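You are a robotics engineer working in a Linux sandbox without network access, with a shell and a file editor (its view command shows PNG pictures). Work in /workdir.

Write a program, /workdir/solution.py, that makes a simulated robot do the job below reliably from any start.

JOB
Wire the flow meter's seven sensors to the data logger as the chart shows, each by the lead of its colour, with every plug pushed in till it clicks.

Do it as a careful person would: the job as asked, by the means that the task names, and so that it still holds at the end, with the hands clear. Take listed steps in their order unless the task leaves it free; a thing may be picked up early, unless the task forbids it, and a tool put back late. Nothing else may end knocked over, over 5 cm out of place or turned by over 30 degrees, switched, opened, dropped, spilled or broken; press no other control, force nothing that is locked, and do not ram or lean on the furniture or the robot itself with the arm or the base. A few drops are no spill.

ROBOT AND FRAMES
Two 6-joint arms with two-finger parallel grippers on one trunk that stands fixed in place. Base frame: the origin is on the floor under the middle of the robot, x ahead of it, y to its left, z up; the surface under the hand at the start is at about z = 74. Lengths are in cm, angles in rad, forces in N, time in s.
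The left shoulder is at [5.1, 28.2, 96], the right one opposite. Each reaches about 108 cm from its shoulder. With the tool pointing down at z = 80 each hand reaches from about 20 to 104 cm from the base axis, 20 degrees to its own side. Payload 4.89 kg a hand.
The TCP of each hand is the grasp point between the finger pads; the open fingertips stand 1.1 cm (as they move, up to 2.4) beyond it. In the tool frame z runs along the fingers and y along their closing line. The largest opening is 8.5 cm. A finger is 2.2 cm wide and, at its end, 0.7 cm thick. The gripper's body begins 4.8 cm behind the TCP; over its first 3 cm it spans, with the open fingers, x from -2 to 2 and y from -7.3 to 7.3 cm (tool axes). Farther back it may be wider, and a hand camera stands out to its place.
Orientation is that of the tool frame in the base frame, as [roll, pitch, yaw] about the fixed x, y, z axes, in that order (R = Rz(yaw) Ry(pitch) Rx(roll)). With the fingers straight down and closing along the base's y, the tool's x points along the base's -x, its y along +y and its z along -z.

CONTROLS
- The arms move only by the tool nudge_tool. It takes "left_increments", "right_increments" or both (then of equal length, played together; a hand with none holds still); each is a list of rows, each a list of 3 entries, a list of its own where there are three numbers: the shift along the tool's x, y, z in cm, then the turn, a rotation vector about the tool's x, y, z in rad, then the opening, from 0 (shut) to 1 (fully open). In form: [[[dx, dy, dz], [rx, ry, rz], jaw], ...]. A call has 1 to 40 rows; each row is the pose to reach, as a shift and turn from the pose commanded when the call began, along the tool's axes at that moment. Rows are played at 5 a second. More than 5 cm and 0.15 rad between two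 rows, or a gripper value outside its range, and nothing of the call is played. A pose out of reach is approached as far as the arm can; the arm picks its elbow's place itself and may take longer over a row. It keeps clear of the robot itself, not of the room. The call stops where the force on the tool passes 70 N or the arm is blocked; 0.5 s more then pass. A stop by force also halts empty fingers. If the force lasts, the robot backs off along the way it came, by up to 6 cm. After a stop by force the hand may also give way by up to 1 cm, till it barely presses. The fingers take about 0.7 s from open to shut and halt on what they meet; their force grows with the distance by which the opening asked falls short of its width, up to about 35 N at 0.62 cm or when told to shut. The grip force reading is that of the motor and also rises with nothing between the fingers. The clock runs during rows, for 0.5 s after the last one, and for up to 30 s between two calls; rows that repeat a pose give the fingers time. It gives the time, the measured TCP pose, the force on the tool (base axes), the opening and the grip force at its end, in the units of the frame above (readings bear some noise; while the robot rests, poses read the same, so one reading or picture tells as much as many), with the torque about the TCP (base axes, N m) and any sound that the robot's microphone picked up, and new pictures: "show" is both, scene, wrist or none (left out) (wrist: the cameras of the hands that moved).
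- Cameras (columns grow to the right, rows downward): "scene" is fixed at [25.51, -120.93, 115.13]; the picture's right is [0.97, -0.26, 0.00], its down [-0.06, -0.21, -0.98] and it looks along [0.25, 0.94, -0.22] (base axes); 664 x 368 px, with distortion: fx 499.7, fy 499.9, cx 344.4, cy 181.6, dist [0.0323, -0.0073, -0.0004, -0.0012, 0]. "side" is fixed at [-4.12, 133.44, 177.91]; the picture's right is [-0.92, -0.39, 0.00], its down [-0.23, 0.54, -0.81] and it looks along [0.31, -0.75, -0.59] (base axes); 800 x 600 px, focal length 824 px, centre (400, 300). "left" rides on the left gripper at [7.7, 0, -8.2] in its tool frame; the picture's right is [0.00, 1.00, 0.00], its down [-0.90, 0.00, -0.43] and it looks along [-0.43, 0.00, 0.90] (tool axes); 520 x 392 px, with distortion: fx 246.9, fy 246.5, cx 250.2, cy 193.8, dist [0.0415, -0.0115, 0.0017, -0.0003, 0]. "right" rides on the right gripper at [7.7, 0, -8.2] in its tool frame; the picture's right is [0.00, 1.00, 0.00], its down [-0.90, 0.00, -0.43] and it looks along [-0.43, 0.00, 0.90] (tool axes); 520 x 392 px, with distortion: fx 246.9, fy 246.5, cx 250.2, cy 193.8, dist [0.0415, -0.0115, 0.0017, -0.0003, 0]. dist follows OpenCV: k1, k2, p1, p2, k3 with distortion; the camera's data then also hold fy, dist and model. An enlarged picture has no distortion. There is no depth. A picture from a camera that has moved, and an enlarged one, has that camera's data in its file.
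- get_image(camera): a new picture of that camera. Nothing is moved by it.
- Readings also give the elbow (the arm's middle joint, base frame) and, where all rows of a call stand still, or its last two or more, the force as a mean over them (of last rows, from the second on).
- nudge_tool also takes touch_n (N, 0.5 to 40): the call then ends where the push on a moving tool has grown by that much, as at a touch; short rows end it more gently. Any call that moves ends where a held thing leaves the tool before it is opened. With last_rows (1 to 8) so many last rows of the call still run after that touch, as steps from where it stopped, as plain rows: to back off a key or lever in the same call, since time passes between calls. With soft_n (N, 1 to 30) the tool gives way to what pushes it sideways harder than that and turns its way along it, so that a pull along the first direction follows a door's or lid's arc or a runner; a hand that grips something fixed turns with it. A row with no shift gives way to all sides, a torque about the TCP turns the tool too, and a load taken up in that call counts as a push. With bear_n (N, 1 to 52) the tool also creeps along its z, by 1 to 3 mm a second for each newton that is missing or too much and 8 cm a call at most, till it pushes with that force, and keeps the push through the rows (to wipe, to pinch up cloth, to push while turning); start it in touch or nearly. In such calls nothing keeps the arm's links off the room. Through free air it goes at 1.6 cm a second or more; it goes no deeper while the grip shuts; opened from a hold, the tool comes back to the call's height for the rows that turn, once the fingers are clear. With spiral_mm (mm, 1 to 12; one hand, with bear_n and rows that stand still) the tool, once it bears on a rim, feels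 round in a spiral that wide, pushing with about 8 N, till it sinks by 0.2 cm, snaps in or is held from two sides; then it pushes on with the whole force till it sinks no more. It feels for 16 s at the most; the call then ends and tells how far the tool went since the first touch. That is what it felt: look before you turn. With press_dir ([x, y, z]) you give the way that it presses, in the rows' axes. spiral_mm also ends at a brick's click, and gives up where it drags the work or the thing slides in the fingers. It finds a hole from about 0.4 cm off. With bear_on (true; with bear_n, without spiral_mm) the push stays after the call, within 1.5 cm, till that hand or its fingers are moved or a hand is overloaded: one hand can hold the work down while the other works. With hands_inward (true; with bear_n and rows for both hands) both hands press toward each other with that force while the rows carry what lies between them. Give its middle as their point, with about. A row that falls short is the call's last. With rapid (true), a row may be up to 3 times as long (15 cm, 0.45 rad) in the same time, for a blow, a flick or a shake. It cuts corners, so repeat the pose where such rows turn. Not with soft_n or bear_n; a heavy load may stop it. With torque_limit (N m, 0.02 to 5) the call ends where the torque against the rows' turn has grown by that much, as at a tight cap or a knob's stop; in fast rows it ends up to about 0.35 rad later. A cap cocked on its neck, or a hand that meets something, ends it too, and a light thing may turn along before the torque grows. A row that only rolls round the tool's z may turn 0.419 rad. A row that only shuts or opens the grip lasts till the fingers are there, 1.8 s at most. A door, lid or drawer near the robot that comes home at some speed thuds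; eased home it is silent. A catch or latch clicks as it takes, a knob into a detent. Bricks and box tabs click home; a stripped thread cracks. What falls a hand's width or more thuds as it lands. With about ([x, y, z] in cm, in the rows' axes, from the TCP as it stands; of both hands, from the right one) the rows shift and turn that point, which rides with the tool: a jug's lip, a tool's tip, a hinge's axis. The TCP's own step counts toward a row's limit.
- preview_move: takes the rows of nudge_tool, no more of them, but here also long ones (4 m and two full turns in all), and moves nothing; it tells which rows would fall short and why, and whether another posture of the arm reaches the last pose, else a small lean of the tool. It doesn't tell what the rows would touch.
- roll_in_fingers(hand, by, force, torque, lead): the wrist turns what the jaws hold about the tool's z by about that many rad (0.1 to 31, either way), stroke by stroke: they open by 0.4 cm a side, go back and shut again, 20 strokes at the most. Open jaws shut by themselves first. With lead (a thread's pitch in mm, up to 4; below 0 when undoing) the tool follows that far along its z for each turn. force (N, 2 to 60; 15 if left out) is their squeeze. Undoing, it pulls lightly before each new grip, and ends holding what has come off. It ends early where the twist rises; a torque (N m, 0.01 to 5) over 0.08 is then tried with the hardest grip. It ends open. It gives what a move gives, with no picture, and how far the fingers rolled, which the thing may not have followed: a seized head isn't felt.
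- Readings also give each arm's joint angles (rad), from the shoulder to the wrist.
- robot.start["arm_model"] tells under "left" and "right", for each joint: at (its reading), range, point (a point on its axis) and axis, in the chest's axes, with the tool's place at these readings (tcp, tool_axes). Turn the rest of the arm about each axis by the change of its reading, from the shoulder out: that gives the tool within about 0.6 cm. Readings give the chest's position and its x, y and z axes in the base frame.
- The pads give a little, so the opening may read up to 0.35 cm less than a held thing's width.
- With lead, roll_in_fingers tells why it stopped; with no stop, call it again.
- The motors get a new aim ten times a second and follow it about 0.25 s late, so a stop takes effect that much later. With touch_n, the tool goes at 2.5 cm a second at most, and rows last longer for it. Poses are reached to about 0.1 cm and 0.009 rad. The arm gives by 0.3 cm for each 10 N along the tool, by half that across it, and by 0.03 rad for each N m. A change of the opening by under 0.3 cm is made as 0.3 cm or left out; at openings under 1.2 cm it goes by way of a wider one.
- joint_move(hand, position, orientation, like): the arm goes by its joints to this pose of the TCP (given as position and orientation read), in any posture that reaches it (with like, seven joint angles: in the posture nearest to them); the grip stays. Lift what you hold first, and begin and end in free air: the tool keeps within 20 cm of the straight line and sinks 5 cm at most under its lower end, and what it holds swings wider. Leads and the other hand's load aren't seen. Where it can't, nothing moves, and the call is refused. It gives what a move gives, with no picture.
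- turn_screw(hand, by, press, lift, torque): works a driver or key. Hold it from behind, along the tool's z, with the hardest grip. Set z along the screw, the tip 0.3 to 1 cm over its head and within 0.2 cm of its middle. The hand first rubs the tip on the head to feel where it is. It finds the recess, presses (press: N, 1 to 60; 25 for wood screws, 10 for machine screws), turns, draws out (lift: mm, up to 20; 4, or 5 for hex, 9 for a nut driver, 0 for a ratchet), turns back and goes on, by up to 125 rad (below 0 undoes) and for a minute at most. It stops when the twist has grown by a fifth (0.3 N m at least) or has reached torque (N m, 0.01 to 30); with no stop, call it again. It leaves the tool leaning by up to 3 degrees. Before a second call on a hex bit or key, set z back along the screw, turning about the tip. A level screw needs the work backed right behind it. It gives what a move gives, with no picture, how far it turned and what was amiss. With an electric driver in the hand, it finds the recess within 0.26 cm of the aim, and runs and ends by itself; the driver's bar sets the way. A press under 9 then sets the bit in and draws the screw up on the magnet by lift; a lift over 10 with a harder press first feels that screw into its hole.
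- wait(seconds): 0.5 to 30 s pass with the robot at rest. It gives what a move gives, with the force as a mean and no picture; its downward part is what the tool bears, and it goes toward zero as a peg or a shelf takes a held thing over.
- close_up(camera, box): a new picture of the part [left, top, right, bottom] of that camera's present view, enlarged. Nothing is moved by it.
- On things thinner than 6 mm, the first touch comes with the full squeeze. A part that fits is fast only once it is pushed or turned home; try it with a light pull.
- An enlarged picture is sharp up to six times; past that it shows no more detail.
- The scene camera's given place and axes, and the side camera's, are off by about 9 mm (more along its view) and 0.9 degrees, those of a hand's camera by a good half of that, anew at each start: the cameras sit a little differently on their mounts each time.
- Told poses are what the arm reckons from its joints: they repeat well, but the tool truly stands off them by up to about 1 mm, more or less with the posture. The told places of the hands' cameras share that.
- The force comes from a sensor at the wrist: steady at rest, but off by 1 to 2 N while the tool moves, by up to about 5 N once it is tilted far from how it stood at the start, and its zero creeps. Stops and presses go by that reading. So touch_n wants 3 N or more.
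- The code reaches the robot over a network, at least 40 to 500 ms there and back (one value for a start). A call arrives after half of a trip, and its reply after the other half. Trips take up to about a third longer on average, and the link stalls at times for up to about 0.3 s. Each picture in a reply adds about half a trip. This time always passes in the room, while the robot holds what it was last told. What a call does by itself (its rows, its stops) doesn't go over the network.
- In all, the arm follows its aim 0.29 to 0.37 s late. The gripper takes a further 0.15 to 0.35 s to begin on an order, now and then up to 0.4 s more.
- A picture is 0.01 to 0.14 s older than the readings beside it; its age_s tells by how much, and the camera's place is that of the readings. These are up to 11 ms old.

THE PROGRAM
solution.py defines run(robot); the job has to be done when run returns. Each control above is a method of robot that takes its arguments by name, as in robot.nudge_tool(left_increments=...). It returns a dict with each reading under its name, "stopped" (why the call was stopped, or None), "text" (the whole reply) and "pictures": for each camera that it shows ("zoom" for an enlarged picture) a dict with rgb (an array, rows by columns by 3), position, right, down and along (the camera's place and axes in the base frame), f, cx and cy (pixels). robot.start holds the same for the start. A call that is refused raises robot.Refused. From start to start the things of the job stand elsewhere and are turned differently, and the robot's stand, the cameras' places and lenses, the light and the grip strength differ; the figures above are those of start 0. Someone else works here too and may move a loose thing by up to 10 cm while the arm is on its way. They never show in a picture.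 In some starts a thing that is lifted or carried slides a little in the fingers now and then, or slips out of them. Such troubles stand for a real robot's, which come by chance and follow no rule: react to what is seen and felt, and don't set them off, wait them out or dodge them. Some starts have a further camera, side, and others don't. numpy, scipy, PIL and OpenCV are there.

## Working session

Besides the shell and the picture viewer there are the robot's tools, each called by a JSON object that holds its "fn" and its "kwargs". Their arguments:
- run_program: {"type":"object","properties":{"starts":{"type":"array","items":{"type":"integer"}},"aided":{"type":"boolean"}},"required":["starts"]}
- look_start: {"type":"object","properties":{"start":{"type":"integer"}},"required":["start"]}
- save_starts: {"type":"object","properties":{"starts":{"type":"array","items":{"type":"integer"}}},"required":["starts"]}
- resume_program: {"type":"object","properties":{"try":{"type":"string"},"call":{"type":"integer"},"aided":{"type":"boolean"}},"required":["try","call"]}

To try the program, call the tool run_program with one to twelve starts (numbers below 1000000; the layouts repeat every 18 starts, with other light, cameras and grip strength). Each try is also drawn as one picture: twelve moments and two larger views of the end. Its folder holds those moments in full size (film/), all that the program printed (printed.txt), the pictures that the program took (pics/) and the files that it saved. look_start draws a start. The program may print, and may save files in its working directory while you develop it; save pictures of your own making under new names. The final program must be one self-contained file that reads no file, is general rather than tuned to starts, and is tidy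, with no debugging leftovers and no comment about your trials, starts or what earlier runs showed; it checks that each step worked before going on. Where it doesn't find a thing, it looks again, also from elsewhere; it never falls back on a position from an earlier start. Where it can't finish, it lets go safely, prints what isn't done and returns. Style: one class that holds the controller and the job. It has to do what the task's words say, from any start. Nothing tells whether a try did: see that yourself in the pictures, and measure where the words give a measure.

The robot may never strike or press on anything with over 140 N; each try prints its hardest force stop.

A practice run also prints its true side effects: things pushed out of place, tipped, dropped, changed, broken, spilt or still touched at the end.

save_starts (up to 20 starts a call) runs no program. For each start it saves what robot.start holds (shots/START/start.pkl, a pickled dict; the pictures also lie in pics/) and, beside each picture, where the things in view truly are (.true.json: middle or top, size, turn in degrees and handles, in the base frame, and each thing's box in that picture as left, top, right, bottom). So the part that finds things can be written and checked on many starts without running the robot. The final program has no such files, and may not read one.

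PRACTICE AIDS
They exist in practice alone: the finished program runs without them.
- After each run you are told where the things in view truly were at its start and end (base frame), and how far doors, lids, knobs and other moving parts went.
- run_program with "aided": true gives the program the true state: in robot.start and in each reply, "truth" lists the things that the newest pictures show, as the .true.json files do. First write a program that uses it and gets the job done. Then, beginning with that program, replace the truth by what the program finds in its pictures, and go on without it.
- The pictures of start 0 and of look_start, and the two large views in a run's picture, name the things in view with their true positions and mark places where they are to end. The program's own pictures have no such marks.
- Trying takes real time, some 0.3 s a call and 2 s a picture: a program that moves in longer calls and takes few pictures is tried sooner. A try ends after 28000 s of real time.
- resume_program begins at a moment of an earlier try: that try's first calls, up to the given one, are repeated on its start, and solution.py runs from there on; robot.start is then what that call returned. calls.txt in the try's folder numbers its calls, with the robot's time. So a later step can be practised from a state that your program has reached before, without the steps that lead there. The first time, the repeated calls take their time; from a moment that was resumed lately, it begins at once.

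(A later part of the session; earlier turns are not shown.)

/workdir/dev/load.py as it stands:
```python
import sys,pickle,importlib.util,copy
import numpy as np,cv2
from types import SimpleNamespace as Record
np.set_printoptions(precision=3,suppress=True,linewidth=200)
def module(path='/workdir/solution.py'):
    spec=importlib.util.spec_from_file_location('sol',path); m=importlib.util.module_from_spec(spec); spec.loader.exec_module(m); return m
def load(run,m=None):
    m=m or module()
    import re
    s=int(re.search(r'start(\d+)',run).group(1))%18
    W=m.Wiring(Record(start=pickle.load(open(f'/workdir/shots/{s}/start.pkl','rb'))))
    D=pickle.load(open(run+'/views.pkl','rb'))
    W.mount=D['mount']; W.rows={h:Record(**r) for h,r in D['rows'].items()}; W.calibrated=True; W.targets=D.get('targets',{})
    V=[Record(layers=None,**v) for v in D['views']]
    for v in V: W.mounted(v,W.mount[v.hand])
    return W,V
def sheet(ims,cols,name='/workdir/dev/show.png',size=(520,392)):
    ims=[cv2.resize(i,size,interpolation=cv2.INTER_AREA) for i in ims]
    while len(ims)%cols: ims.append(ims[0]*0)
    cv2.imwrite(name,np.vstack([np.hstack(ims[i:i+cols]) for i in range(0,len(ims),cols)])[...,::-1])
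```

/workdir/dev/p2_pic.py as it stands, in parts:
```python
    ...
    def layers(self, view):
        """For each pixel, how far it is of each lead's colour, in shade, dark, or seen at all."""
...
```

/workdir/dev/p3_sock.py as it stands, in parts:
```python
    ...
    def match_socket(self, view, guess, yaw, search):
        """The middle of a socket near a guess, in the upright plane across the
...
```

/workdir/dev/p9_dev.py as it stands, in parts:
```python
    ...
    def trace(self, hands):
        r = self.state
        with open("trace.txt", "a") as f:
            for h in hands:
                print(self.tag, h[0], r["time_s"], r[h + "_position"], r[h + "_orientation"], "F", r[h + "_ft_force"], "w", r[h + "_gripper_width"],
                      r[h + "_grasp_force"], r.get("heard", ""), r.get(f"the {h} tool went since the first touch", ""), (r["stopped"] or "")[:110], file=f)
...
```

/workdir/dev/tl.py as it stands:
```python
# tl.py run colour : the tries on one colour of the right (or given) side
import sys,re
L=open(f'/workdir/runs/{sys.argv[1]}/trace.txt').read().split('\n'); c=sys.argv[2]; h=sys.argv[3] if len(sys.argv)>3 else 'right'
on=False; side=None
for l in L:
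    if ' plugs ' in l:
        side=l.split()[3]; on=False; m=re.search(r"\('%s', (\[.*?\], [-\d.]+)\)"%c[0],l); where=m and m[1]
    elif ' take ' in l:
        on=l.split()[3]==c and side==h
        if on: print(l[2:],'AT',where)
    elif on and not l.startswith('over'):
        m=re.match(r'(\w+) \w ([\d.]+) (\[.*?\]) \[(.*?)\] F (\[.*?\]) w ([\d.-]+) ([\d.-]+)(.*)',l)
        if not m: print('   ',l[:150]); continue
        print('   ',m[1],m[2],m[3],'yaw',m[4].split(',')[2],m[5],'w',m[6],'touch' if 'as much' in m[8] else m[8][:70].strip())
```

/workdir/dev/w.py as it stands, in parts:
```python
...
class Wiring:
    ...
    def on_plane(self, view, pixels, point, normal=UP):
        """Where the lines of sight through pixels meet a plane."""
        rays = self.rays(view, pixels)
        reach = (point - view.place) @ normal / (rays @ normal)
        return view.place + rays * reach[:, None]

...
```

View /workdir/dev/show.png

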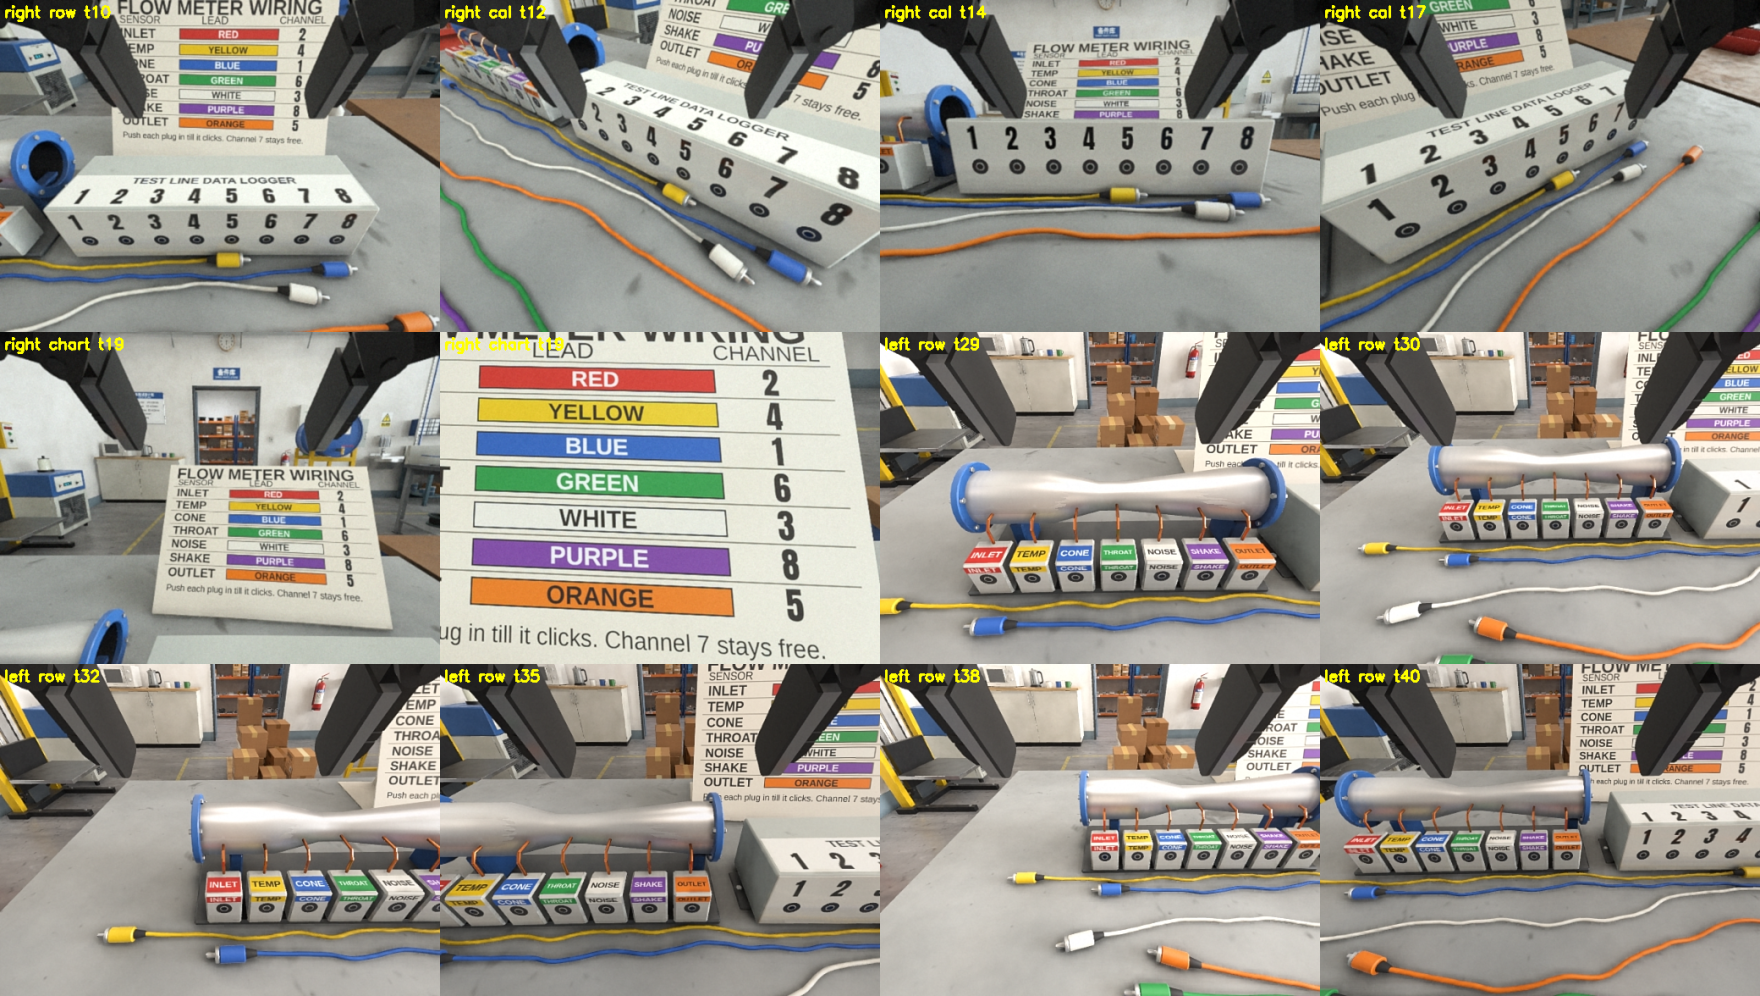

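```bash
cd /workdir/dev; cat > t32.py <<'EOF'
from load import *
m=module(); W,V=load('/workdir/runs/017_start68',m); W.calibrated=False
ims=[]
for v in V:
    if v.tag=='row' and v.hand=='left':
        grey=W.layers(v)['grey']
        spots = grey < 0.62 * cv2.morphologyEx(grey, cv2.MORPH_CLOSE, np.ones((27, 27)))
        _, _, stats, centres = cv2.connectedComponentsWithStats(np.uint8(spots))
        centres = centres[(stats[:, 4] > 12) & (stats[:, 2:4].max(1) < 45)]
        guesses = W.on_plane(v, centres, m.UP * 77.6)
        ahead = (guesses - v.place) @ v.axes[:, 2]
        M=[W.match_socket(v,g,0.0,0.4) for g in guesses[(ahead > 8) & (ahead < 60)]]
        print(v.time,[(p.round(1).tolist(),round(float(s),2)) for p,s in M if s>0.55])
        im=v.rgb.copy(); im[spots]=(im[spots]*0.5+(127,0,0)).astype(np.uint8); ims.append(im[::-1,::-1])
sheet(ims[:2],2,size=(880,664))
EOF
python3 t32.py
```

```text
28.7 [([47.1, -16.9, 77.2], 0.6), ([51.8, -12.7, 77.6], 0.94), ([52.0, -22.3, 77.6], 0.95), ([51.9, -17.5, 77.6], 0.95), ([52.3, -41.5, 77.6], 0.94), ([52.2, -36.7, 77.6], 0.94), ([52.1, -31.8, 77.6], 0.95), ([52.1, -27.0, 77.5], 0.93), ([55.3, -17.1, 77.7], 0.6), ([76.0, 2.2, 77.6], 0.67), ([94.8, -38.3, 78.0], 0.56)]
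30.3 [([38.2, -22.5, 77.2], 0.57), ([38.0, -20.4, 77.6], 0.62), ([39.5, -10.2, 77.2], 0.56), ([40.7, -13.9, 77.4], 0.63), ([45.6, -15.0, 77.5], 0.61), ([46.5, -17.0, 77.4], 0.73), ([47.3, -4.0, 77.6], 0.67), ([48.1, -6.2, 77.6], 0.8), ([52.3, -17.4, 77.6], 0.96), ([52.2, -12.7, 77.6], 0.96), ([52.6, -31.7, 77.6], 0.96), ([52.5, -26.9, 77.6], 0.95), ([52.4, -22.2, 77.6], 0.96), ([53.1, -52.6, 77.6], 0.95), ([52.8, -41.4, 77.6], 0.95), ([52.7, -36.6, 77.6], 0.96), ([57.5, -57.3, 78.0], 0.59), ([56.8, -17.1, 77.6], 0.66)]
32.3 [([47.0, -23.8, 77.8], 0.56), ([48.6, -14.0, 77.3], 0.64), ([52.4, -32.7, 77.6], 0.94), ([52.3, -27.9, 77.6], 0.94), ([52.2, -23.1, 77.6], 0.94), ([52.1, -18.2, 77.6], 0.95), ([52.1, -13.4, 77.6], 0.95), ([55.7, -19.7, 77.5], 0.55), ([55.6, -19.5, 77.7], 0.65), ([91.7, -15.8, 78.0], 0.58), ([90.8, 41.4, 77.9], 0.61)]
34.9 [([47.9, -48.9, 77.7], 0.56), ([48.1, -54.6, 77.9], 0.59), ([51.8, -21.6, 77.6], 0.94), ([51.7, -16.8, 77.6], 0.94), ([52.0, -31.1, 77.6], 0.94), ([51.9, -26.3, 77.6], 0.94), ([52.4, -56.0, 77.6], 0.95), ([52.3, -51.8, 77.6], 0.95), ([52.1, -40.6, 77.6], 0.95), ([52.1, -35.8, 77.6], 0.94), ([55.1, -54.0, 78.0], 0.59), ([55.1, -59.1, 78.0], 0.69), ([55.1, -14.5, 77.7], 0.57), ([55.3, -31.0, 77.6], 0.57), ([55.3, -30.9, 77.6], 0.59), ([55.6, -39.9, 77.8], 0.62)]
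37.6 [([39.6, -9.4, 77.3], 0.61), ([40.9, -13.1, 77.2], 0.58), ([45.9, -13.6, 77.5], 0.56), ([47.5, -3.3, 77.6], 0.59), ([48.3, -5.1, 77.6], 0.76), ([52.5, -13.4, 77.6], 0.96), ([53.0, -37.5, 77.6], 0.95), ([52.9, -32.7, 77.6], 0.96), ([52.8, -27.8, 77.5], 0.95), ([52.7, -23.0, 77.6], 0.96), ([52.6, -18.2, 77.6], 0.96), ([53.1, -42.4, 77.6], 0.95), ([57.2, -19.4, 77.6], 0.64), ([57.2, -17.8, 77.5], 0.64), ([60.1, -18.7, 77.6], 0.68), ([86.1, 42.2, 77.6], 0.62)]
40.0 [([37.9, -21.5, 77.5], 0.68), ([38.1, -23.3, 77.2], 0.56), ([45.4, -16.0, 77.5], 0.6), ([46.3, -17.9, 77.4], 0.71), ([52.3, -21.5, 77.6], 0.96), ([52.2, -16.8, 77.6], 0.96), ([52.1, -12.1, 77.6], 0.95), ([52.5, -31.0, 77.6], 0.96), ([52.4, -26.3, 77.5], 0.95), ([52.9, -51.7, 77.6], 0.96), ([52.6, -40.6, 77.6], 0.95), ([52.6, -35.8, 77.6], 0.96), ([53.1, -64.4, 77.6], 0.94), ([53.1, -60.1, 77.6], 0.96), ([53.0, -55.9, 77.6], 0.95), ([57.3, -58.9, 78.0], 0.61), ([57.3, -53.9, 78.0], 0.58), ([57.5, -69.2, 77.2], 0.74), ([56.6, -14.5, 77.6], 0.58), ([57.3, -41.1, 77.6], 0.61), ([69.1, -48.2, 77.3], 0.58), ([81.8, 11.6, 77.7], 0.69), ([88.4, -91.6, 77.2], 0.57)]
```

View /workdir/dev/show.png

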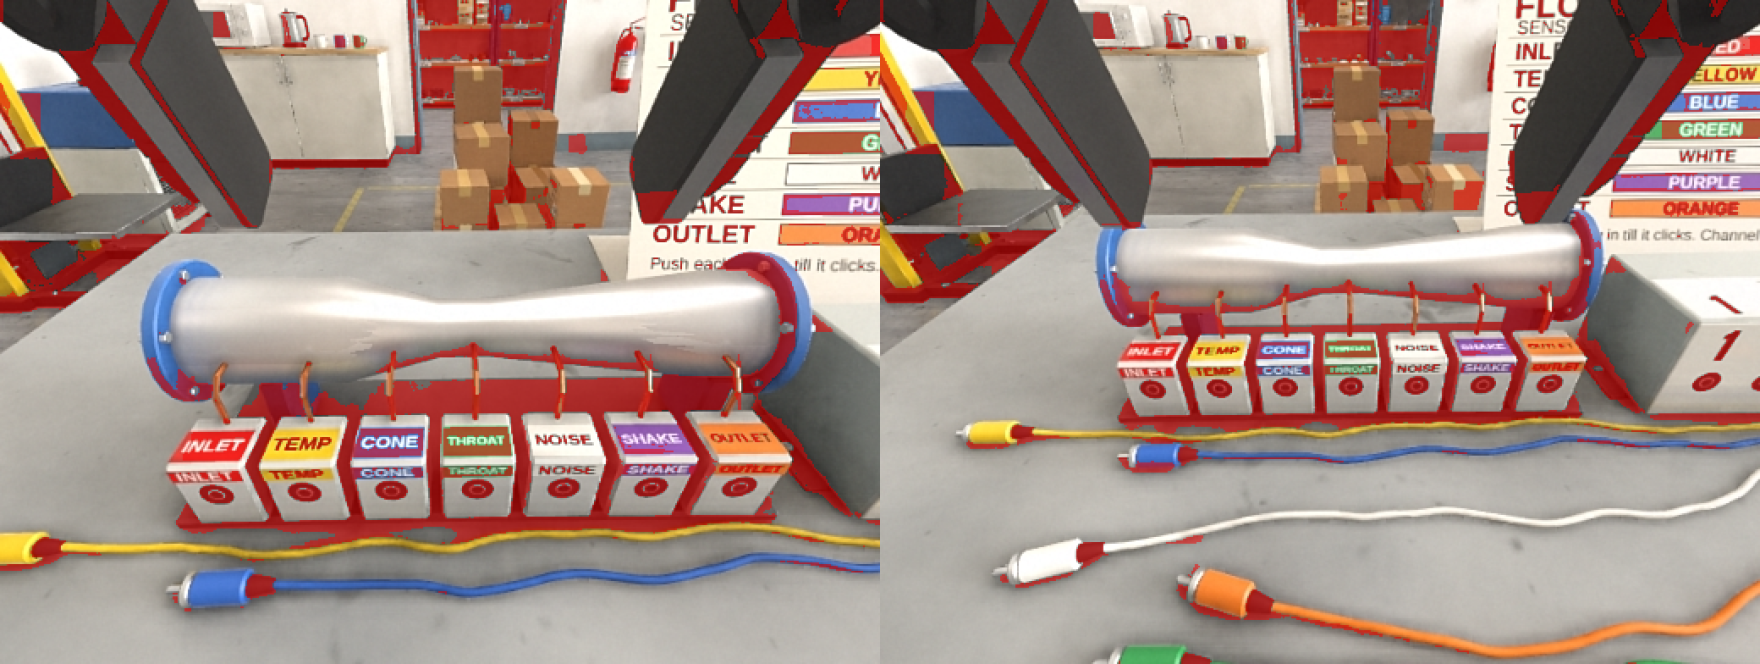

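```bash
cd /workdir/dev; python3 - <<'EOF'
import glob,re,numpy as np
np.set_printoptions(precision=3,suppress=True,linewidth=200)
M=[];E=[];N=[];LB=[]
for r in sorted(glob.glob('/workdir/runs/01[23567]*')):
    try: L=open(r+'/trace.txt').read().split('\n')
    except: continue
    for l in L:
        if ' calib ' in l:
            a=re.findall(r'\[(.*?)\]',l); p=np.array(a[0].split(),float); M.append(p[:3]); E.append(float(l.split(']')[1].split()[0])); N.append(min(eval('['+a[1]+']')))
        if ' labels ' in l: LB.append(np.array(re.findall(r'\[(.*?)\]',l)[0].split(),float).max())
    n=sum(l.startswith('row') for l in L); c=sum(l.startswith('chart') for l in L)
    if n>2 or c>2: print(r[14:],'rows',n,'chart',c)
M=np.array(M); print(len(M),M.std(0),np.abs(M).max(0),np.sort(np.linalg.norm(M,axis=1))[-8:]); print(np.sort(E)[-8:],np.sort(N)[:10],np.sort(LB)[-8:])
EOF
for a in "017_start59 purple left" "017_start62 white" "017_start69 blue left" "017_start70 red" "016_start52 green"; do echo == $a; python3 tl.py $a | grep -v "^    \(shift\|pick\)" | awk 'NR<=26' | cut -c1-150 | grep -v "^ *push.*w 2\." | head -22; done
```

```text
012_start17 rows 2 chart 3
012_start2 rows 5 chart 2
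012_start6 rows 2 chart 3
013_start30 rows 5 chart 2
013_start33 rows 2 chart 3
013_start35 rows 2 chart 3
016_start44 rows 2 chart 3
016_start53 rows 2 chart 5
017_start60 rows 2 chart 3
017_start68 rows 9 chart 2
017_start69 rows 2 chart 3
95 [0.307 0.289 0.551] [0.74 0.7  1.5 ] [1.205 1.206 1.276 1.316 1.334 1.385 1.447 1.588]
[0.106 0.107 0.11  0.116 0.119 0.121 0.126 0.132] [5 5 5 5 5 5 5 5 5 5] [0.33 0.35 0.37 0.39 0.4  0.4  0.41 0.41]
== 017_start59 purple left
99.5 take purple [] ('full', 2.73, 0.0) AT [-19.7, 11.9], 1.6
130.7 take purple [] ('full', 2.48, 0.0) AT [-19.5, 2.1], 1.6
    carry 139.9 [57.89, 19.83, 82.49] yaw  -1.55 [0.0, 0.9, 0.0] w 0.0 stopped in row 14 (left hand): the held thing left the tool; the co
    carry 141.5 [57.9, 19.83, 82.51] yaw  -1.55 [0.1, 0.9, 0.0] w 2.28 
    carry 142.4 [57.88, 19.6, 83.34] yaw  -1.55 [0.0, 0.5, -0.2] w 2.28 
152.8 take purple [] ('full', 0.94, 0.0) AT [-19.4, 2.6], 1.6
    carry 167.5 [70.08, 17.58, 85.37] yaw  -1.559 [0.5, 0.3, 0.2] w 1.39 
    carry 173.9 [72.99, 9.04, 79.74] yaw  3.142 [0.1, -0.6, -0.6] w 1.39 
    # 173.9 held purple [-0.07  0.    2.02] [-0.99  0.    0.17] -> [-0.03  0.05  2.01] [-0.99  0.01  0.17] 0.9
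    push 175.8 [73.84, 9.02, 79.66] yaw  3.142 [-0.1, -0.2, -1.2] w 1.39 
    push 177.8 [74.48, 9.03, 79.64] yaw  3.142 [0.6, -0.1, -0.5] w 1.39 touch
    push 180.0 [75.42, 9.04, 79.69] yaw  3.142 [-18.8, 1.2, 1.7] w 1.36 snap
    # 180.0 pushed purple 20 -0.05 0.86 True
    push 182.2 [75.49, 9.01, 79.63] yaw  -3.141 [-31.3, 2.9, 5.3] w 1.39 
    push 184.3 [75.43, 9.03, 79.58] yaw  -3.14 [-2.4, 0.8, -2.3] w 1.39 
== 017_start62 white
768.6 take white [] ('ends', 4.38, 0.0) AT [-1.2, -11.6], -1.8
795.8 take white [] ('full', 0.0, 0.0) AT [-7.0, -11.5], -1.7
    carry 811.9 [61.54, -23.41, 82.79] yaw  2.646 [1.2, -1.6, 0.4] w 1.4 
    carry 816.4 [62.99, -18.66, 79.59] yaw  3.14 [1.2, -0.7, 1.6] w 1.4 
    # 816.4 held white [-0.06  0.    1.97] [-0.99  0.    0.17] -> [-0.15  0.09  2.03] [-0.99  0.    0.16] 0.59
839.2 take white [] ('full', 1.59, 0.0) AT [-8.5, 8.0], 0.1
    carry 855.0 [62.97, -18.59, 79.6] yaw  3.14 [0.9, -0.2, 0.7] w 1.48 
    # 855.0 held white [-0.03  0.    1.98] [-0.98  0.    0.17] -> [0.51 0.15 1.83] [-0.97  0.05  0.24] 0.6
876.4 take white [] ('full', 0.0, 0.0) AT [-9.7, 8.1], 0.2
    carry 892.5 [62.99, -18.62, 79.63] yaw  -3.14 [0.7, -0.9, 0.7] w 1.44 
    # 892.5 held white [0.   0.   1.97] [-0.99  0.    0.17] -> [0.33 0.13 1.94] [-0.99  0.04  0.17] 0.66
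    push 895.1 [64.14, -18.86, 79.65] yaw  -3.14 [0.5, -0.2, 1.0] w 1.44 
    push 897.4 [64.74, -18.83, 79.58] yaw  -3.14 [0.9, -0.3, 0.6] w 1.44 touch
    push 899.9 [65.35, -18.73, 79.63] yaw  -3.138 [-19.0, 1.0, 4.1] w 1.44 
    # 899.9 pushed white 20 -0.13 0.44 False
    push 902.3 [65.82, -18.71, 79.58] yaw  -3.14 [-32.9, -0.2, 3.9] w 1.4 snap
    # 902.3 pushed white 32 -0.13 0.89 True
    push 904.8 [65.82, -18.7, 79.57] yaw  -3.14 [-33.1, -0.2, 4.4] w 1.4 
    push 907.3 [65.79, -18.72, 79.54] yaw  -3.138 [-1.3, 3.9, -2.1] w 1.4 
== 017_start69 blue left
172.2 take blue [] ('full', 1.44, 0.0) AT [-4.0, 0.7], 1.6
    carry 179.5 [67.91, 8.42, 79.54] yaw  -1.517 [-0.7, -0.1, -0.7] w 0.0 stopped in row 7 (left hand): the held thing left the tool; the com
    carry 181.0 [67.93, 8.42, 79.57] yaw  -1.517 [-0.3, -0.6, -0.6] w 2.27 
    carry 182.6 [67.73, 8.18, 83.31] yaw  -1.517 [0.0, 0.2, -0.1] w 2.27 
192.7 take blue [] ('full', 1.72, 0.0) AT [-4.0, 0.7], 1.6
    carry 205.8 [68.0, 12.57, 79.92] yaw  -3.142 [0.2, 0.9, -0.1] w 1.41 
    # 205.8 held blue [-0.    0.    2.33] [-0.99  0.    0.17] -> [-0.02 -0.03  2.36] [-0.99  0.02  0.16] 0.95
    push 207.5 [68.83, 12.54, 80.09] yaw  3.142 [0.3, 0.3, -0.6] w 1.41 
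    push 209.7 [69.65, 12.55, 80.06] yaw  3.14 [0.2, -0.6, -0.6] w 1.41 touch
    push 211.8 [70.05, 12.5, 80.14] yaw  -3.135 [-18.9, 0.1, 4.2] w 1.41 
    # 211.8 pushed blue 20 0.1 0.46 False
    push 214.0 [70.62, 12.51, 79.97] yaw  -3.138 [-28.5, 1.3, 3.5] w 1.41 snap
    # 214.0 pushed blue 32 0.1 1.01 True
    push 216.1 [70.81, 12.53, 79.9] yaw  -3.14 [-30.1, 2.0, 2.6] w 1.41 
    push 218.3 [70.73, 12.52, 79.87] yaw  -3.138 [-4.3, -0.6, -2.2] w 1.41 
== 017_start70 red
531.5 take red [] ('shallow', 2.0, 0.0) AT [-19.7, -5.0], -1.7
    carry 541.3 [64.84, -29.04, 83.12] yaw  1.545 [-0.8, 0.3, 0.5] w 0.0 stopped in row 19 (right hand): the held thing left the tool; the c
    carry 542.8 [64.84, -29.05, 83.17] yaw  1.545 [-0.9, -0.4, 0.3] w 2.29 
    carry 543.7 [64.87, -28.94, 83.39] yaw  1.545 [-0.3, -0.2, 0.3] w 2.29 
554.2 take red [] ('full', 0.47, 0.0) AT [-20.8, -5.2], -1.7
    carry 568.7 [73.21, -27.12, 85.08] yaw  1.487 [-0.6, -0.9, -0.2] w 1.4 
    carry 577.2 [78.05, -14.81, 79.57] yaw  3.14 [-1.1, 0.3, 0.8] w 1.4 
    # 577.2 held red [-0.01  0.    1.95] [-0.99  0.    0.17] -> [ 0.1  -0.04  1.93] [-0.99 -0.    0.16] 0.89
    push 579.0 [78.99, -14.73, 79.57] yaw  -3.135 [-0.9, -0.3, 0.7] w 1.4 
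    push 581.2 [79.87, -14.75, 79.59] yaw  -3.135 [-0.4, -0.6, 0.5] w 1.4 touch
    push 583.3 [80.44, -14.7, 79.6] yaw  3.14 [-15.4, -2.0, 2.6] w 1.4 snap
    # 583.3 pushed red 20 0.1 0.74 True
    push 585.4 [80.66, -14.7, 79.58] yaw  3.141 [-31.2, -5.0, 3.8] w 1.4 
    push 587.5 [80.62, -14.71, 79.54] yaw  3.141 [-4.0, -0.8, -2.0] w 1.4 
== 016_start52 green
730.8 take green [] ('full', 0.15, 0.0) AT [-16.5, -17.2], -1.5
    carry 738.7 [66.0, -41.14, 79.43] yaw  1.609 [0.1, 2.2, -0.3] w 0.0 stopped in row 7 (right hand): the held thing left the tool; the co
    carry 740.2 [66.0, -41.15, 79.44] yaw  1.609 [-0.2, 2.4, -0.4] w 2.29 
    carry 741.8 [65.96, -40.9, 83.38] yaw  1.609 [-0.4, 1.3, -0.3] w 2.29 
751.5 take green [] ('full', 0.05, 0.0) AT [-15.9, -17.1], -1.5
    carry 762.2 [67.55, -40.82, 83.02] yaw  1.681 [0.2, 2.0, -0.4] w 0.0 stopped in row 18 (right hand): the held thing left the tool; the c
    carry 763.6 [67.57, -40.82, 83.0] yaw  1.682 [-0.1, 1.8, -0.3] w 2.29 
    carry 764.7 [67.51, -40.6, 83.45] yaw  1.682 [-0.1, 1.4, -0.1] w 2.29 
774.5 take green [] ('full', 0.07, 0.0) AT [-14.1, -17.2], -1.3
    carry 789.8 [76.65, -35.09, 84.46] yaw  2.368 [-0.3, 1.0, -0.4] w 1.4 
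    carry 794.2 [78.06, -30.22, 79.74] yaw  -3.141 [-0.6, 0.5, -0.4] w 1.4 
    # 794.2 held green [-0.05  0.    2.04] [-0.99  0.    0.17] -> [-0.08  0.09  2.03] [-0.99 -0.01  0.17] 0.85
    push 796.0 [78.79, -30.33, 79.66] yaw  -3.141 [-0.5, 0.3, -0.6] w 1.4 
    push 798.4 [79.74, -30.3, 79.65] yaw  -3.14 [1.5, 0.8, -0.5] w 1.4 touch
    push 800.6 [80.4, -30.27, 79.68] yaw  -3.138 [-20.8, -0.3, 4.3] w 1.4 snap
    # 800.6 pushed green 20 0.1 0.86 True
    push 802.9 [80.43, -30.27, 79.67] yaw  -3.138 [-31.9, -1.7, 6.1] w 1.4 
    push 805.1 [80.38, -30.29, 79.63] yaw  -3.14 [-2.9, -0.4, 0.5] w 1.4 
```

```bash
cd /workdir/dev; ls; wc -l p*.py; cat mk.sh; cat p0_head.py p1_geom.py p2_pic.py
```

```text
base.py
e1.py
e2.py
e3.py
ends.py
fake.py
geo.py
held.pkl
hv.py
load.py
m_left0.png
m_left1.png
m_right0.png
m_right1.png
m_scene0.png
m_scene1.png
mk.sh
mont.py
old1
old2
ov.py
p0_head.py
p1_geom.py
p2_pic.py
p3_sock.py
p4_move.py
p5_read.py
p6_hold.py
p6_room.py
p7_work.py
p8_job.py
p9_dev.py
reg.py
show.png
show.py
t10.py
t11.py
t12.py
t13.py
t14.py
t15.py
t16.py
t17.py
t18.py
t19.py
t2.py
t20.py
t21.py
t22.py
t23.py
t24.py
t25.py
t26.py
t27.py
t28.py
t29.py
t3.py
t30.py
t31.py
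t32.py
t4.py
t5.py
t6.py
t7.py
t8.py
t9.py
t_l.py
t_ortho.py
t_plugs.py
tl.py
w.py
x1.py
x2.py
x3.py
x4.py
x5.py
x6.py
   81 p0_head.py
   65 p1_geom.py
  210 p2_pic.py
   89 p3_sock.py
   93 p4_move.py
   94 p5_read.py
   68 p6_hold.py
  187 p6_room.py
  249 p7_work.py
  188 p8_job.py
   50 p9_dev.py
 1374 total
#!/bin/bash
cd /workdir; cat dev/p0_head.py dev/p1_geom.py dev/p2_pic.py dev/p3_sock.py dev/p4_move.py $(ls dev/p[5-8]_*.py 2>/dev/null) dev/p9_dev.py dev/$1.py > solution.py; python3 -m py_compile solution.py
"""Wires the flow meter's sensors to the data logger as the chart shows.

Lengths are in cm and angles in rad, in the robot's base frame. The left hand
serves the meter and the right hand the logger.
"""
from types import SimpleNamespace as Record

import cv2
import numpy as np
from scipy import ndimage, optimize
from scipy.spatial.transform import Rotation

HANDS = ("left", "right")
OTHER = {"left": "right", "right": "left"}
OUTWARD = {"left": 1, "right": -1}
UP = np.array([0.0, 0.0, 1.0])
TABLE = 74.0
FULL_OPENING = 8.5
SHOULDER = (5.1, 28.2)
MOST_TWIST = 2.85

# Hue of each coloured lead in degrees; the seventh lead is white.
HUES = {"red": 1, "orange": 25, "yellow": 48, "green": 134, "blue": 219, "purple": 276}
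COLOURS = (*HUES, "white")

# A plug's parts as (place along its axis, radius), from the barrel's middle.
BARREL = ((-1.28, 0.65), (-1.18, 0.75), (1.18, 0.75), (1.28, 0.65))
BOOT = ((-2.47, 0.29), (-1.28, 0.5))
PLUG_RADIUS = 0.75
PIN_END = 2.6
PIN_HOME = 0.78
LEAD_LENGTH = 64.0

# A seated plug's cord: distances from the socket, and its heights above the table there.
HANGING_CORD = ((4, 8, 15), (3.6, 3.0, 0.3))

# The edges that a hand's camera sees of a held plug: place along the axis, radius,
# first and last angle from the top, and whether it is brighter outside (1) or inside (-1).
PLUG_EDGES = (
    (-2.46, 0.19, 0.1, 1.1, -1),
    (-2.3, 0.315, 1.35, 1.7, 1),
    (-1.95, 0.38, 1.35, 1.7, 1),
    (-1.6, 0.44, 1.35, 1.7, 1),
    (-1.28, 0.48, 0.1, 1.3, 1),
    (-1.12, 0.75, 0.1, 1.0, 0),
    (-1.12, 0.75, 1.6, 2.1, 0),
    (1.21, 0.75, 0.1, 0.9, 0),
    (1.42, 0.75, 0.1, 0.8, 0),
    (1.67, 0.75, 0.1, 0.8, 0),
)

# The socket rows: number of sockets and their spacing, by the hand that serves them.
ROWS = {"left": (7, 4.5), "right": (8, 3.9)}
SOCKET_HEIGHT = 3.6
SOCKET_RADIUS = 0.83

# Boxes round each device, as (behind its face, left of its row's middle, above the table).
BODIES = {
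    "left": [((0, -15.3, -1), (3.2, 15.3, 6.2)), ((2.4, -14, -1), (7, 14, 10)), ((5.5, -17.3, -1), (15, 17.3, 13.5))],
    "right": [((0, -16.3, -1), (10, 16.3, 8.5))],
}

# What the fingers' opening may read in each kind of grasp.
GRASP_WIDTHS = {"full": (1.1, 2.0), "shallow": (1.1, 2.0), "reversed": (1.1, 2.0),
                "boot": (0.3, 1.55), "cord": (0.1, 0.65), "ends": (1.1, 5.2)}

# Places to look at the table from, as (toward the device, outward along it).
VIEWPOINTS = ((-8.5, 8), (-6, 22), (-6, -6), (-16, 12), (-12, 36), (-12, -16))

# The hand leans back this far with a plug, so that its body clears the devices.
LEAN = 0.17
CARRY_HEIGHT = 6.3

# The pin is aimed this high, since it dips as it is pushed; and the pushes to try, in N.
PIN_SAG = 0.1
PUSHES = (20, 32, 45)
MOST_TRIES = 12


class Wiring:
    """The controller and the job."""

    # ------------------------------------------------------------ geometry

    @staticmethod
    def heading(yaw, pitch=0.0):
        """Unit vector with this bearing and rise."""
        return np.array([np.cos(yaw) * np.cos(pitch), np.sin(yaw) * np.cos(pitch), np.sin(pitch)])

    @staticmethod
    def wrap(angle):
        return (angle + np.pi) % (2 * np.pi) - np.pi

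    @staticmethod
    def attitude(yaw=0.0, lean=0.0, roll=0.0):
        """Tool axes: fingers down, the camera looking along the bearing yaw, the
        hand leaning back by lean and rolled to the right about that bearing."""
        turn = Rotation.from_euler("ZXY", [yaw, roll, -lean]).as_matrix()
        return turn @ np.diag([-1.0, 1.0, -1.0])

    @staticmethod
    def project(view, points):
        """Pixels of points in a view."""
        local = (np.asarray(points, float) - view.place) @ view.axes
        depth = np.maximum(local[..., 2], 1e-3)
        x, y = local[..., 0] / depth, local[..., 1] / depth
        k1, k2, p1, p2, k3 = view.dist
        r = np.minimum(x * x + y * y, 3.0)
        gain = 1 + r * (k1 + r * (k2 + r * k3))
        u = x * gain + 2 * p1 * x * y + p2 * (r + 2 * x * x)
        v = y * gain + 2 * p2 * x * y + p1 * (r + 2 * y * y)
        return np.stack([u, v], -1) * view.focal + view.centre

    @staticmethod
    def rays(view, pixels):
        """Lines of sight through pixels of a view."""
        flat = (np.asarray(pixels, float).reshape(-1, 1, 2) - view.centre) / view.focal
        flat = cv2.undistortPoints(flat, np.eye(3), view.dist).reshape(-1, 2)
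        return np.column_stack([flat, np.ones(len(flat))]) @ view.axes.T

    def on_plane(self, view, pixels, point, normal=UP):
        """Where the lines of sight through pixels meet a plane."""
        rays = self.rays(view, pixels)
        reach = (point - view.place) @ normal / (rays @ normal)
        return view.place + rays * reach[:, None]

    def sample(self, view, layer, points, outside=0.0):
        """Values of a layer of the view at a two-dimensional array of points."""
        pixels = np.clip(self.project(view, points), -99, 9999).astype(np.float32)
        return cv2.remap(layer, pixels[..., 0], pixels[..., 1], cv2.INTER_LINEAR,
                         borderMode=cv2.BORDER_CONSTANT, borderValue=(outside,) * 4)

    @staticmethod
    def grid(origin, across, down, columns, rows):
        """Points of a plane as an array of rows by columns."""
        return origin + np.asarray(columns)[None, :, None] * across + np.asarray(rows)[:, None, None] * down

    @staticmethod
    def corners(xs, ys, zs):
        return np.array([[x, y, z] for x in xs for y in ys for z in zs], float)

    def paint(self, view, mask, points, value=1):
        """Fills the outline of a convex body in a mask of the view."""
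        if ((points - view.place) @ view.axes[:, 2]).min() > 0.2:
            pixels = np.clip(self.project(view, points), -9999, 9999)
            cv2.fillConvexPoly(mask, cv2.convexHull(np.rint(pixels).astype(np.int32)), value)

    # ------------------------------------------------------------ pictures

    def view_of(self, hand, picture):
        """A picture of a hand's camera, with the camera's place corrected."""
        view = Record(hand=hand, rgb=picture["rgb"], layers=None,
                      told_place=np.array(picture["position"], float),
                      told_axes=np.column_stack([picture[k] for k in ("right", "down", "along")]),
                      focal=np.array([picture["f"], picture.get("fy", picture["f"])]),
                      centre=np.array([picture["cx"], picture["cy"]]),
                      dist=np.array(picture.get("dist", np.zeros(5)), float),
                      pose=self.pose(hand), opening=self.state[hand + "_gripper_width"])
        return self.mounted(view, self.mount[hand])

    @staticmethod
    def mounted(view, mount):
        """Sets a view's camera off its told place by a shift and a turn in its own axes."""
        view.place = view.told_place + view.told_axes @ mount[:3]
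        view.axes = view.told_axes @ Rotation.from_rotvec(mount[3:]).as_matrix()
        return view

    def finger_mask(self, view, margin):
        """The pixels that the hand's own fingers cover."""
        place, axes = view.pose
        half = view.opening / 2
        tip = self.finger_reach(view.opening) + margin
        wide = 1.15 + margin
        mask = np.zeros(view.rgb.shape[:2], np.uint8)
        for side in (-1, 1):
            pad = self.corners((-wide, wide), (side * (half - margin), side * (half + 1.0 + margin)), (tip, tip - 4))
            link = self.corners((-wide - 0.3, wide + 0.3), (side * (half - margin), side * (half + 2.0 + margin)),
                                (tip - 3.4, tip - 5.5))
            knuckle = self.corners((-2.0, 2.0 + margin), (side * 0.5, side * 7.0), (-6.5,))
            for part in ((pad, link), (link, knuckle)):
                self.paint(view, mask, place + np.vstack(part) @ axes.T)
        self.paint(view, mask, place + self.corners((-2, 2 + margin), (-4, 4), (-4.8 + margin, -6.5)) @ axes.T)
        return mask

    @staticmethod
    def balanced(rgb):
        """The picture without its colour cast."""
        image = rgb.astype(np.float32)
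        pixels = image[::4, ::4].reshape(-1, 3)
        top = pixels.max(1)
        greys = pixels[(top > 60) & (top < 250) & (pixels.min(1) > 0.68 * top)]
        if len(greys) > 50:
            image /= np.median(greys / greys.mean(1, keepdims=True), 0)
        return image

    def layers(self, view):
        """For each pixel, how far it is of each lead's colour, in shade, dark, or seen at all."""
        if view.layers is None:
            image = cv2.GaussianBlur(self.balanced(view.rgb), (0, 0), 0.6)
            hue, saturation, value = cv2.split(cv2.cvtColor(image / 255, cv2.COLOR_RGB2HSV))
            grey = image.mean(2) / 255
            seen = 1.0 - self.finger_mask(view, 0.15 if self.calibrated else 0.6).astype(np.float32)
            scale = view.focal[0] / (1.2 * (view.place[2] - TABLE))
            ground = self.ground_level(grey, (saturation < 0.2) & (seen > 0) & (grey > 0.2), scale)
            vivid = np.clip((saturation - 0.22) / 0.26, 0, 1) * np.clip((value / ground - 0.25) / 0.15, 0, 1)
            off = np.abs((hue[..., None] - np.float32(list(HUES.values())) + 180) % 360 - 180)
            nearest = np.where(off.min(2) < 35, off.argmin(2), -1)
            found = {colour: vivid * (nearest == k) for k, colour in enumerate(HUES)}
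            found["white"] = np.clip((grey / ground - 1.06) / 0.12, 0, 1) * np.clip((0.24 - saturation) / 0.1, 0, 1)
            found["shade"] = np.clip((0.78 - value / ground) / 0.3, 0, 1) * (1 - vivid)
            darkest = cv2.erode(np.where(seen > 0, value / ground, 1), np.ones((int(8 * scale),) * 2))
            found["dark"] = np.clip((np.clip(darkest, 0.32, 0.5) + 0.3 - value / ground) / 0.2, 0, 1) * (1 - vivid)
            view.layers = dict(found, seen=seen, grey=grey)
        return view.layers

    @staticmethod
    def ground_level(grey, usable, scale):
        """The brightness of the plain surface round each pixel; scale is in pixels a cm."""
        size = tuple(max(8, int(side * min(1.0, 3.0 / scale))) for side in grey.shape[::-1])
        plain = cv2.resize(np.float32(usable), size, interpolation=cv2.INTER_AREA) > 0.9
        small = cv2.resize(grey, size, interpolation=cv2.INTER_AREA)
        unshaded = ndimage.binary_erosion(plain, np.ones((3, 3)), border_value=1)
        if unshaded.any():
            small = small[tuple(ndimage.distance_transform_edt(~unshaded, return_distances=False, return_indices=True))]
        level = ndimage.percentile_filter(small[::2, ::2], 65, 11, mode="nearest")
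        return np.maximum(cv2.resize(level, grey.shape[::-1]), 0.1)

    # --------------------------------------------------------------- plugs

    def outline(self, view, middle, axis, part):
        """The outline of a part of a plug in a view, as a polygon."""
        across = np.cross(UP, axis)
        across /= np.linalg.norm(across)
        turn = np.linspace(0, 2 * np.pi, 24, endpoint=False)[:, None]
        ring = np.cos(turn) * across + np.sin(turn) * np.cross(axis, across)
        points = np.vstack([middle + along * axis + radius * ring for along, radius in part])
        return cv2.convexHull(self.project(view, points).astype(np.float32))[:, 0]

    @staticmethod
    def integral(sums, polygon):
        """Sum of a layer inside a polygon, from its running sums along the rows, and the area."""
        edges = np.roll(polygon, -1, 0) - polygon
        steps = np.float32((np.arange(12) + 0.5) / 12)[:, None, None]
        points = polygon + edges * steps
        values = ndimage.map_coordinates(sums, [points[..., 1], points[..., 0] - 0.5], order=1, mode="nearest")
        area = points[..., 0].mean(0) @ edges[:, 1]
        return np.sign(area) * (values.mean(0) @ edges[:, 1]), abs(area)

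    def plug_evidence(self, view, colour):
        """Running sums of the evidence for and against a barrel and a boot."""
        layers = self.layers(view)
        own, dark = layers[colour], layers["dark"]
        others = np.clip(sum(layers[c] for c in HUES if c != colour), 0, 1)
        against = np.clip(1 - own - layers["shade"] - 0.8 * others, 0, 1)
        return [np.cumsum((good - against - 0.3 * bad) * layers["seen"], 1) for good, bad in ((own, dark), (dark, own))]

    def plug_match(self, view, evidence, middle, axis):
        """How well a barrel and a boot at this pose explain the view, each from -1 to 1."""
        parts = [self.integral(sums, self.outline(view, middle, axis, part))
                 for sums, part in zip(evidence, (BARREL, BOOT))]
        return np.array([total / max(area, 1e-6) for total, area in parts])

    def fit_plug(self, view, evidence, start, yaw):
        """The pose of a lying plug that suits the view best, near a first guess."""
        def misfit(p):
            return -self.plug_match(view, evidence, start + [p[0], p[1], 0], self.heading(yaw + p[2])) @ [1.0, 0.6]

        simplex = np.vstack([np.zeros(3), np.diag([0.3, 0.3, 0.15])])
        best = optimize.minimize(misfit, np.zeros(3), method="Nelder-Mead",
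                                 options=dict(initial_simplex=simplex, xatol=0.01, fatol=0.002)).x
        return start + [best[0], best[1], 0], self.wrap(yaw + best[2])

    def sighting(self, view, evidence, colour, middle, yaw):
        """The plug at this pose with a score for how plainly it shows, or None."""
        layers = self.layers(view)

        def around(layer, along, aside):
            return self.sample(view, layers[layer], self.grid(middle, self.heading(yaw), self.heading(yaw + np.pi / 2), along, aside))

        barrel, boot = self.plug_match(view, evidence, middle, self.heading(yaw))
        spill = around(colour, (-1, 0, 1), (-1.9, -1.6, 1.6, 1.9)).mean() + around("dark", (-2.6, -2.2, -1.8), (-1.2, 1.2)).mean(1).min()
        cord = around(colour, (-2.9, -3.3, -3.7), np.linspace(-0.4, 0.4, 5)).max(0).mean()
        score = barrel + 0.6 * boot + 0.4 * cord - spill
        if barrel > 0.25 and boot > -0.2 and score > 0.7:
            return Record(colour=colour, middle=middle, yaw=yaw, score=score, view=view)
        return None

    def find_plugs(self, view, around=None, reach=45.0):
        """The plugs that lie on the table in a view."""
        layers = self.layers(view)
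        step = 0.15
        span = np.arange(-reach, reach, step)
        origin = np.array([*(view.pose[0] if around is None else around)[:2], TABLE + PLUG_RADIUS])
        points = self.grid(origin, np.array([0, 1.0, 0]), np.array([1.0, 0, 0]), span, span)
        steep = np.linalg.norm(points - view.place, axis=2) < 2.0 * (view.place[2] - TABLE)
        free = np.float32(self.sample(view, layers["seen"], points) * steep * self.in_sight(view, points))
        dark = cv2.blur(self.sample(view, layers["shade"], points) * free, (4, 4))
        disc = cv2.getStructuringElement(cv2.MORPH_ELLIPSE, (11, 11)).astype(np.float32)
        turns = np.linspace(-np.pi, np.pi, 36, endpoint=False)
        ways = np.array([np.cos(turns), np.sin(turns)]) / step
        plugs = []
        for colour in COLOURS:
            flat = self.sample(view, layers[colour], points) * free
            fill = cv2.filter2D(flat, -1, disc / disc.sum())
            weight = fill * 0.2 + cv2.GaussianBlur(flat, (0, 0), 0.8 / step)
            peaks = (weight == cv2.dilate(weight, np.ones((11, 11)))) & (fill > 0.45) & (cv2.blur(flat, (33, 33)) < 0.45)
            evidence = None
            for peak in np.argwhere(peaks):
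                behind = np.max([ndimage.map_coordinates(dark, peak[:, None] - ways * back, order=1)
                                 for back in (1.3, 1.8, 2.3)], 0)
                if behind.max() < 0.25:
                    continue
                evidence = evidence or self.plug_evidence(view, colour)
                start = points[tuple(peak)]
                match = np.array([self.plug_match(view, evidence, start, self.heading(turn)).sum() if shade > 0.2 else -9
                                  for turn, shade in zip(turns, behind)])
                likely = (match == ndimage.maximum_filter1d(match, 7, mode="wrap")) & (match > match.max() - 0.8)
                fits = [self.fit_plug(view, evidence, start, turn) for turn in turns[likely][:3]]
                plugs += filter(None, [self.sighting(view, evidence, colour, *fit) for fit in fits])
        plugs = self.distinct(plugs)
        for plug in plugs:
            plug.others = [other for other in plugs if other is not plug]
        return plugs

    @staticmethod
    def distinct(plugs):
        """The best sighting of each plug, at most two of a colour."""
        kept = []
        for plug in sorted(plugs, key=lambda p: -p.score):
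            same = [k for k in kept if k.colour == plug.colour]
            if len(same) < 2 and all(np.linalg.norm(k.middle - plug.middle) > 3.0 for k in same):
                kept.append(plug)
        return kept

    def follow_cord(self, plug):
        """Places where the cord behind a plug shows plainly, as (distance from
        the plug's middle, point, bearing toward the plug)."""
        layers = self.layers(plug.view)
        layer = layers[plug.colour] * layers["seen"]
        step, bends = 0.5, np.linspace(-0.24, 0.24, 5)
        trails = np.array([[[*(plug.middle + BOOT[0][0] * self.heading(plug.yaw))[:2], plug.yaw, 1.0]]])
        scores = np.zeros(1)
        for height in np.interp(np.arange(28), (0, 8), (PLUG_RADIUS, 0.3)):
            trails, bend = trails.repeat(len(bends), 0), np.tile(bends, len(trails))
            yaw = trails[:, -1, 2] + bend
            points = trails[:, -1, :2] - step * np.column_stack([np.cos(yaw), np.sin(yaw)])
            shown = self.sample(plug.view, layer, np.insert(points, 2, TABLE + height, axis=1)[None])[0]
            scores = scores.repeat(len(bends)) + shown - 4 * bend ** 2
            best = np.argsort(-scores)[:200]
            trails, scores = np.hstack([trails, np.column_stack([points, yaw, shown])[:, None]])[best], scores[best]
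        places = []
        for k in range(3, len(trails[0]) - 2, 2):
            part = trails[0, k - 2:k + 3]
            if part[:, 3].mean() > 0.55 and np.ptp(part[:, 2]) < 0.6:
                places.append((k * step - BOOT[0][0], np.append(part[:, :2].mean(0), TABLE), np.arctan2(*(part[-1] - part[0])[1::-1] * -1)))
        return places
```

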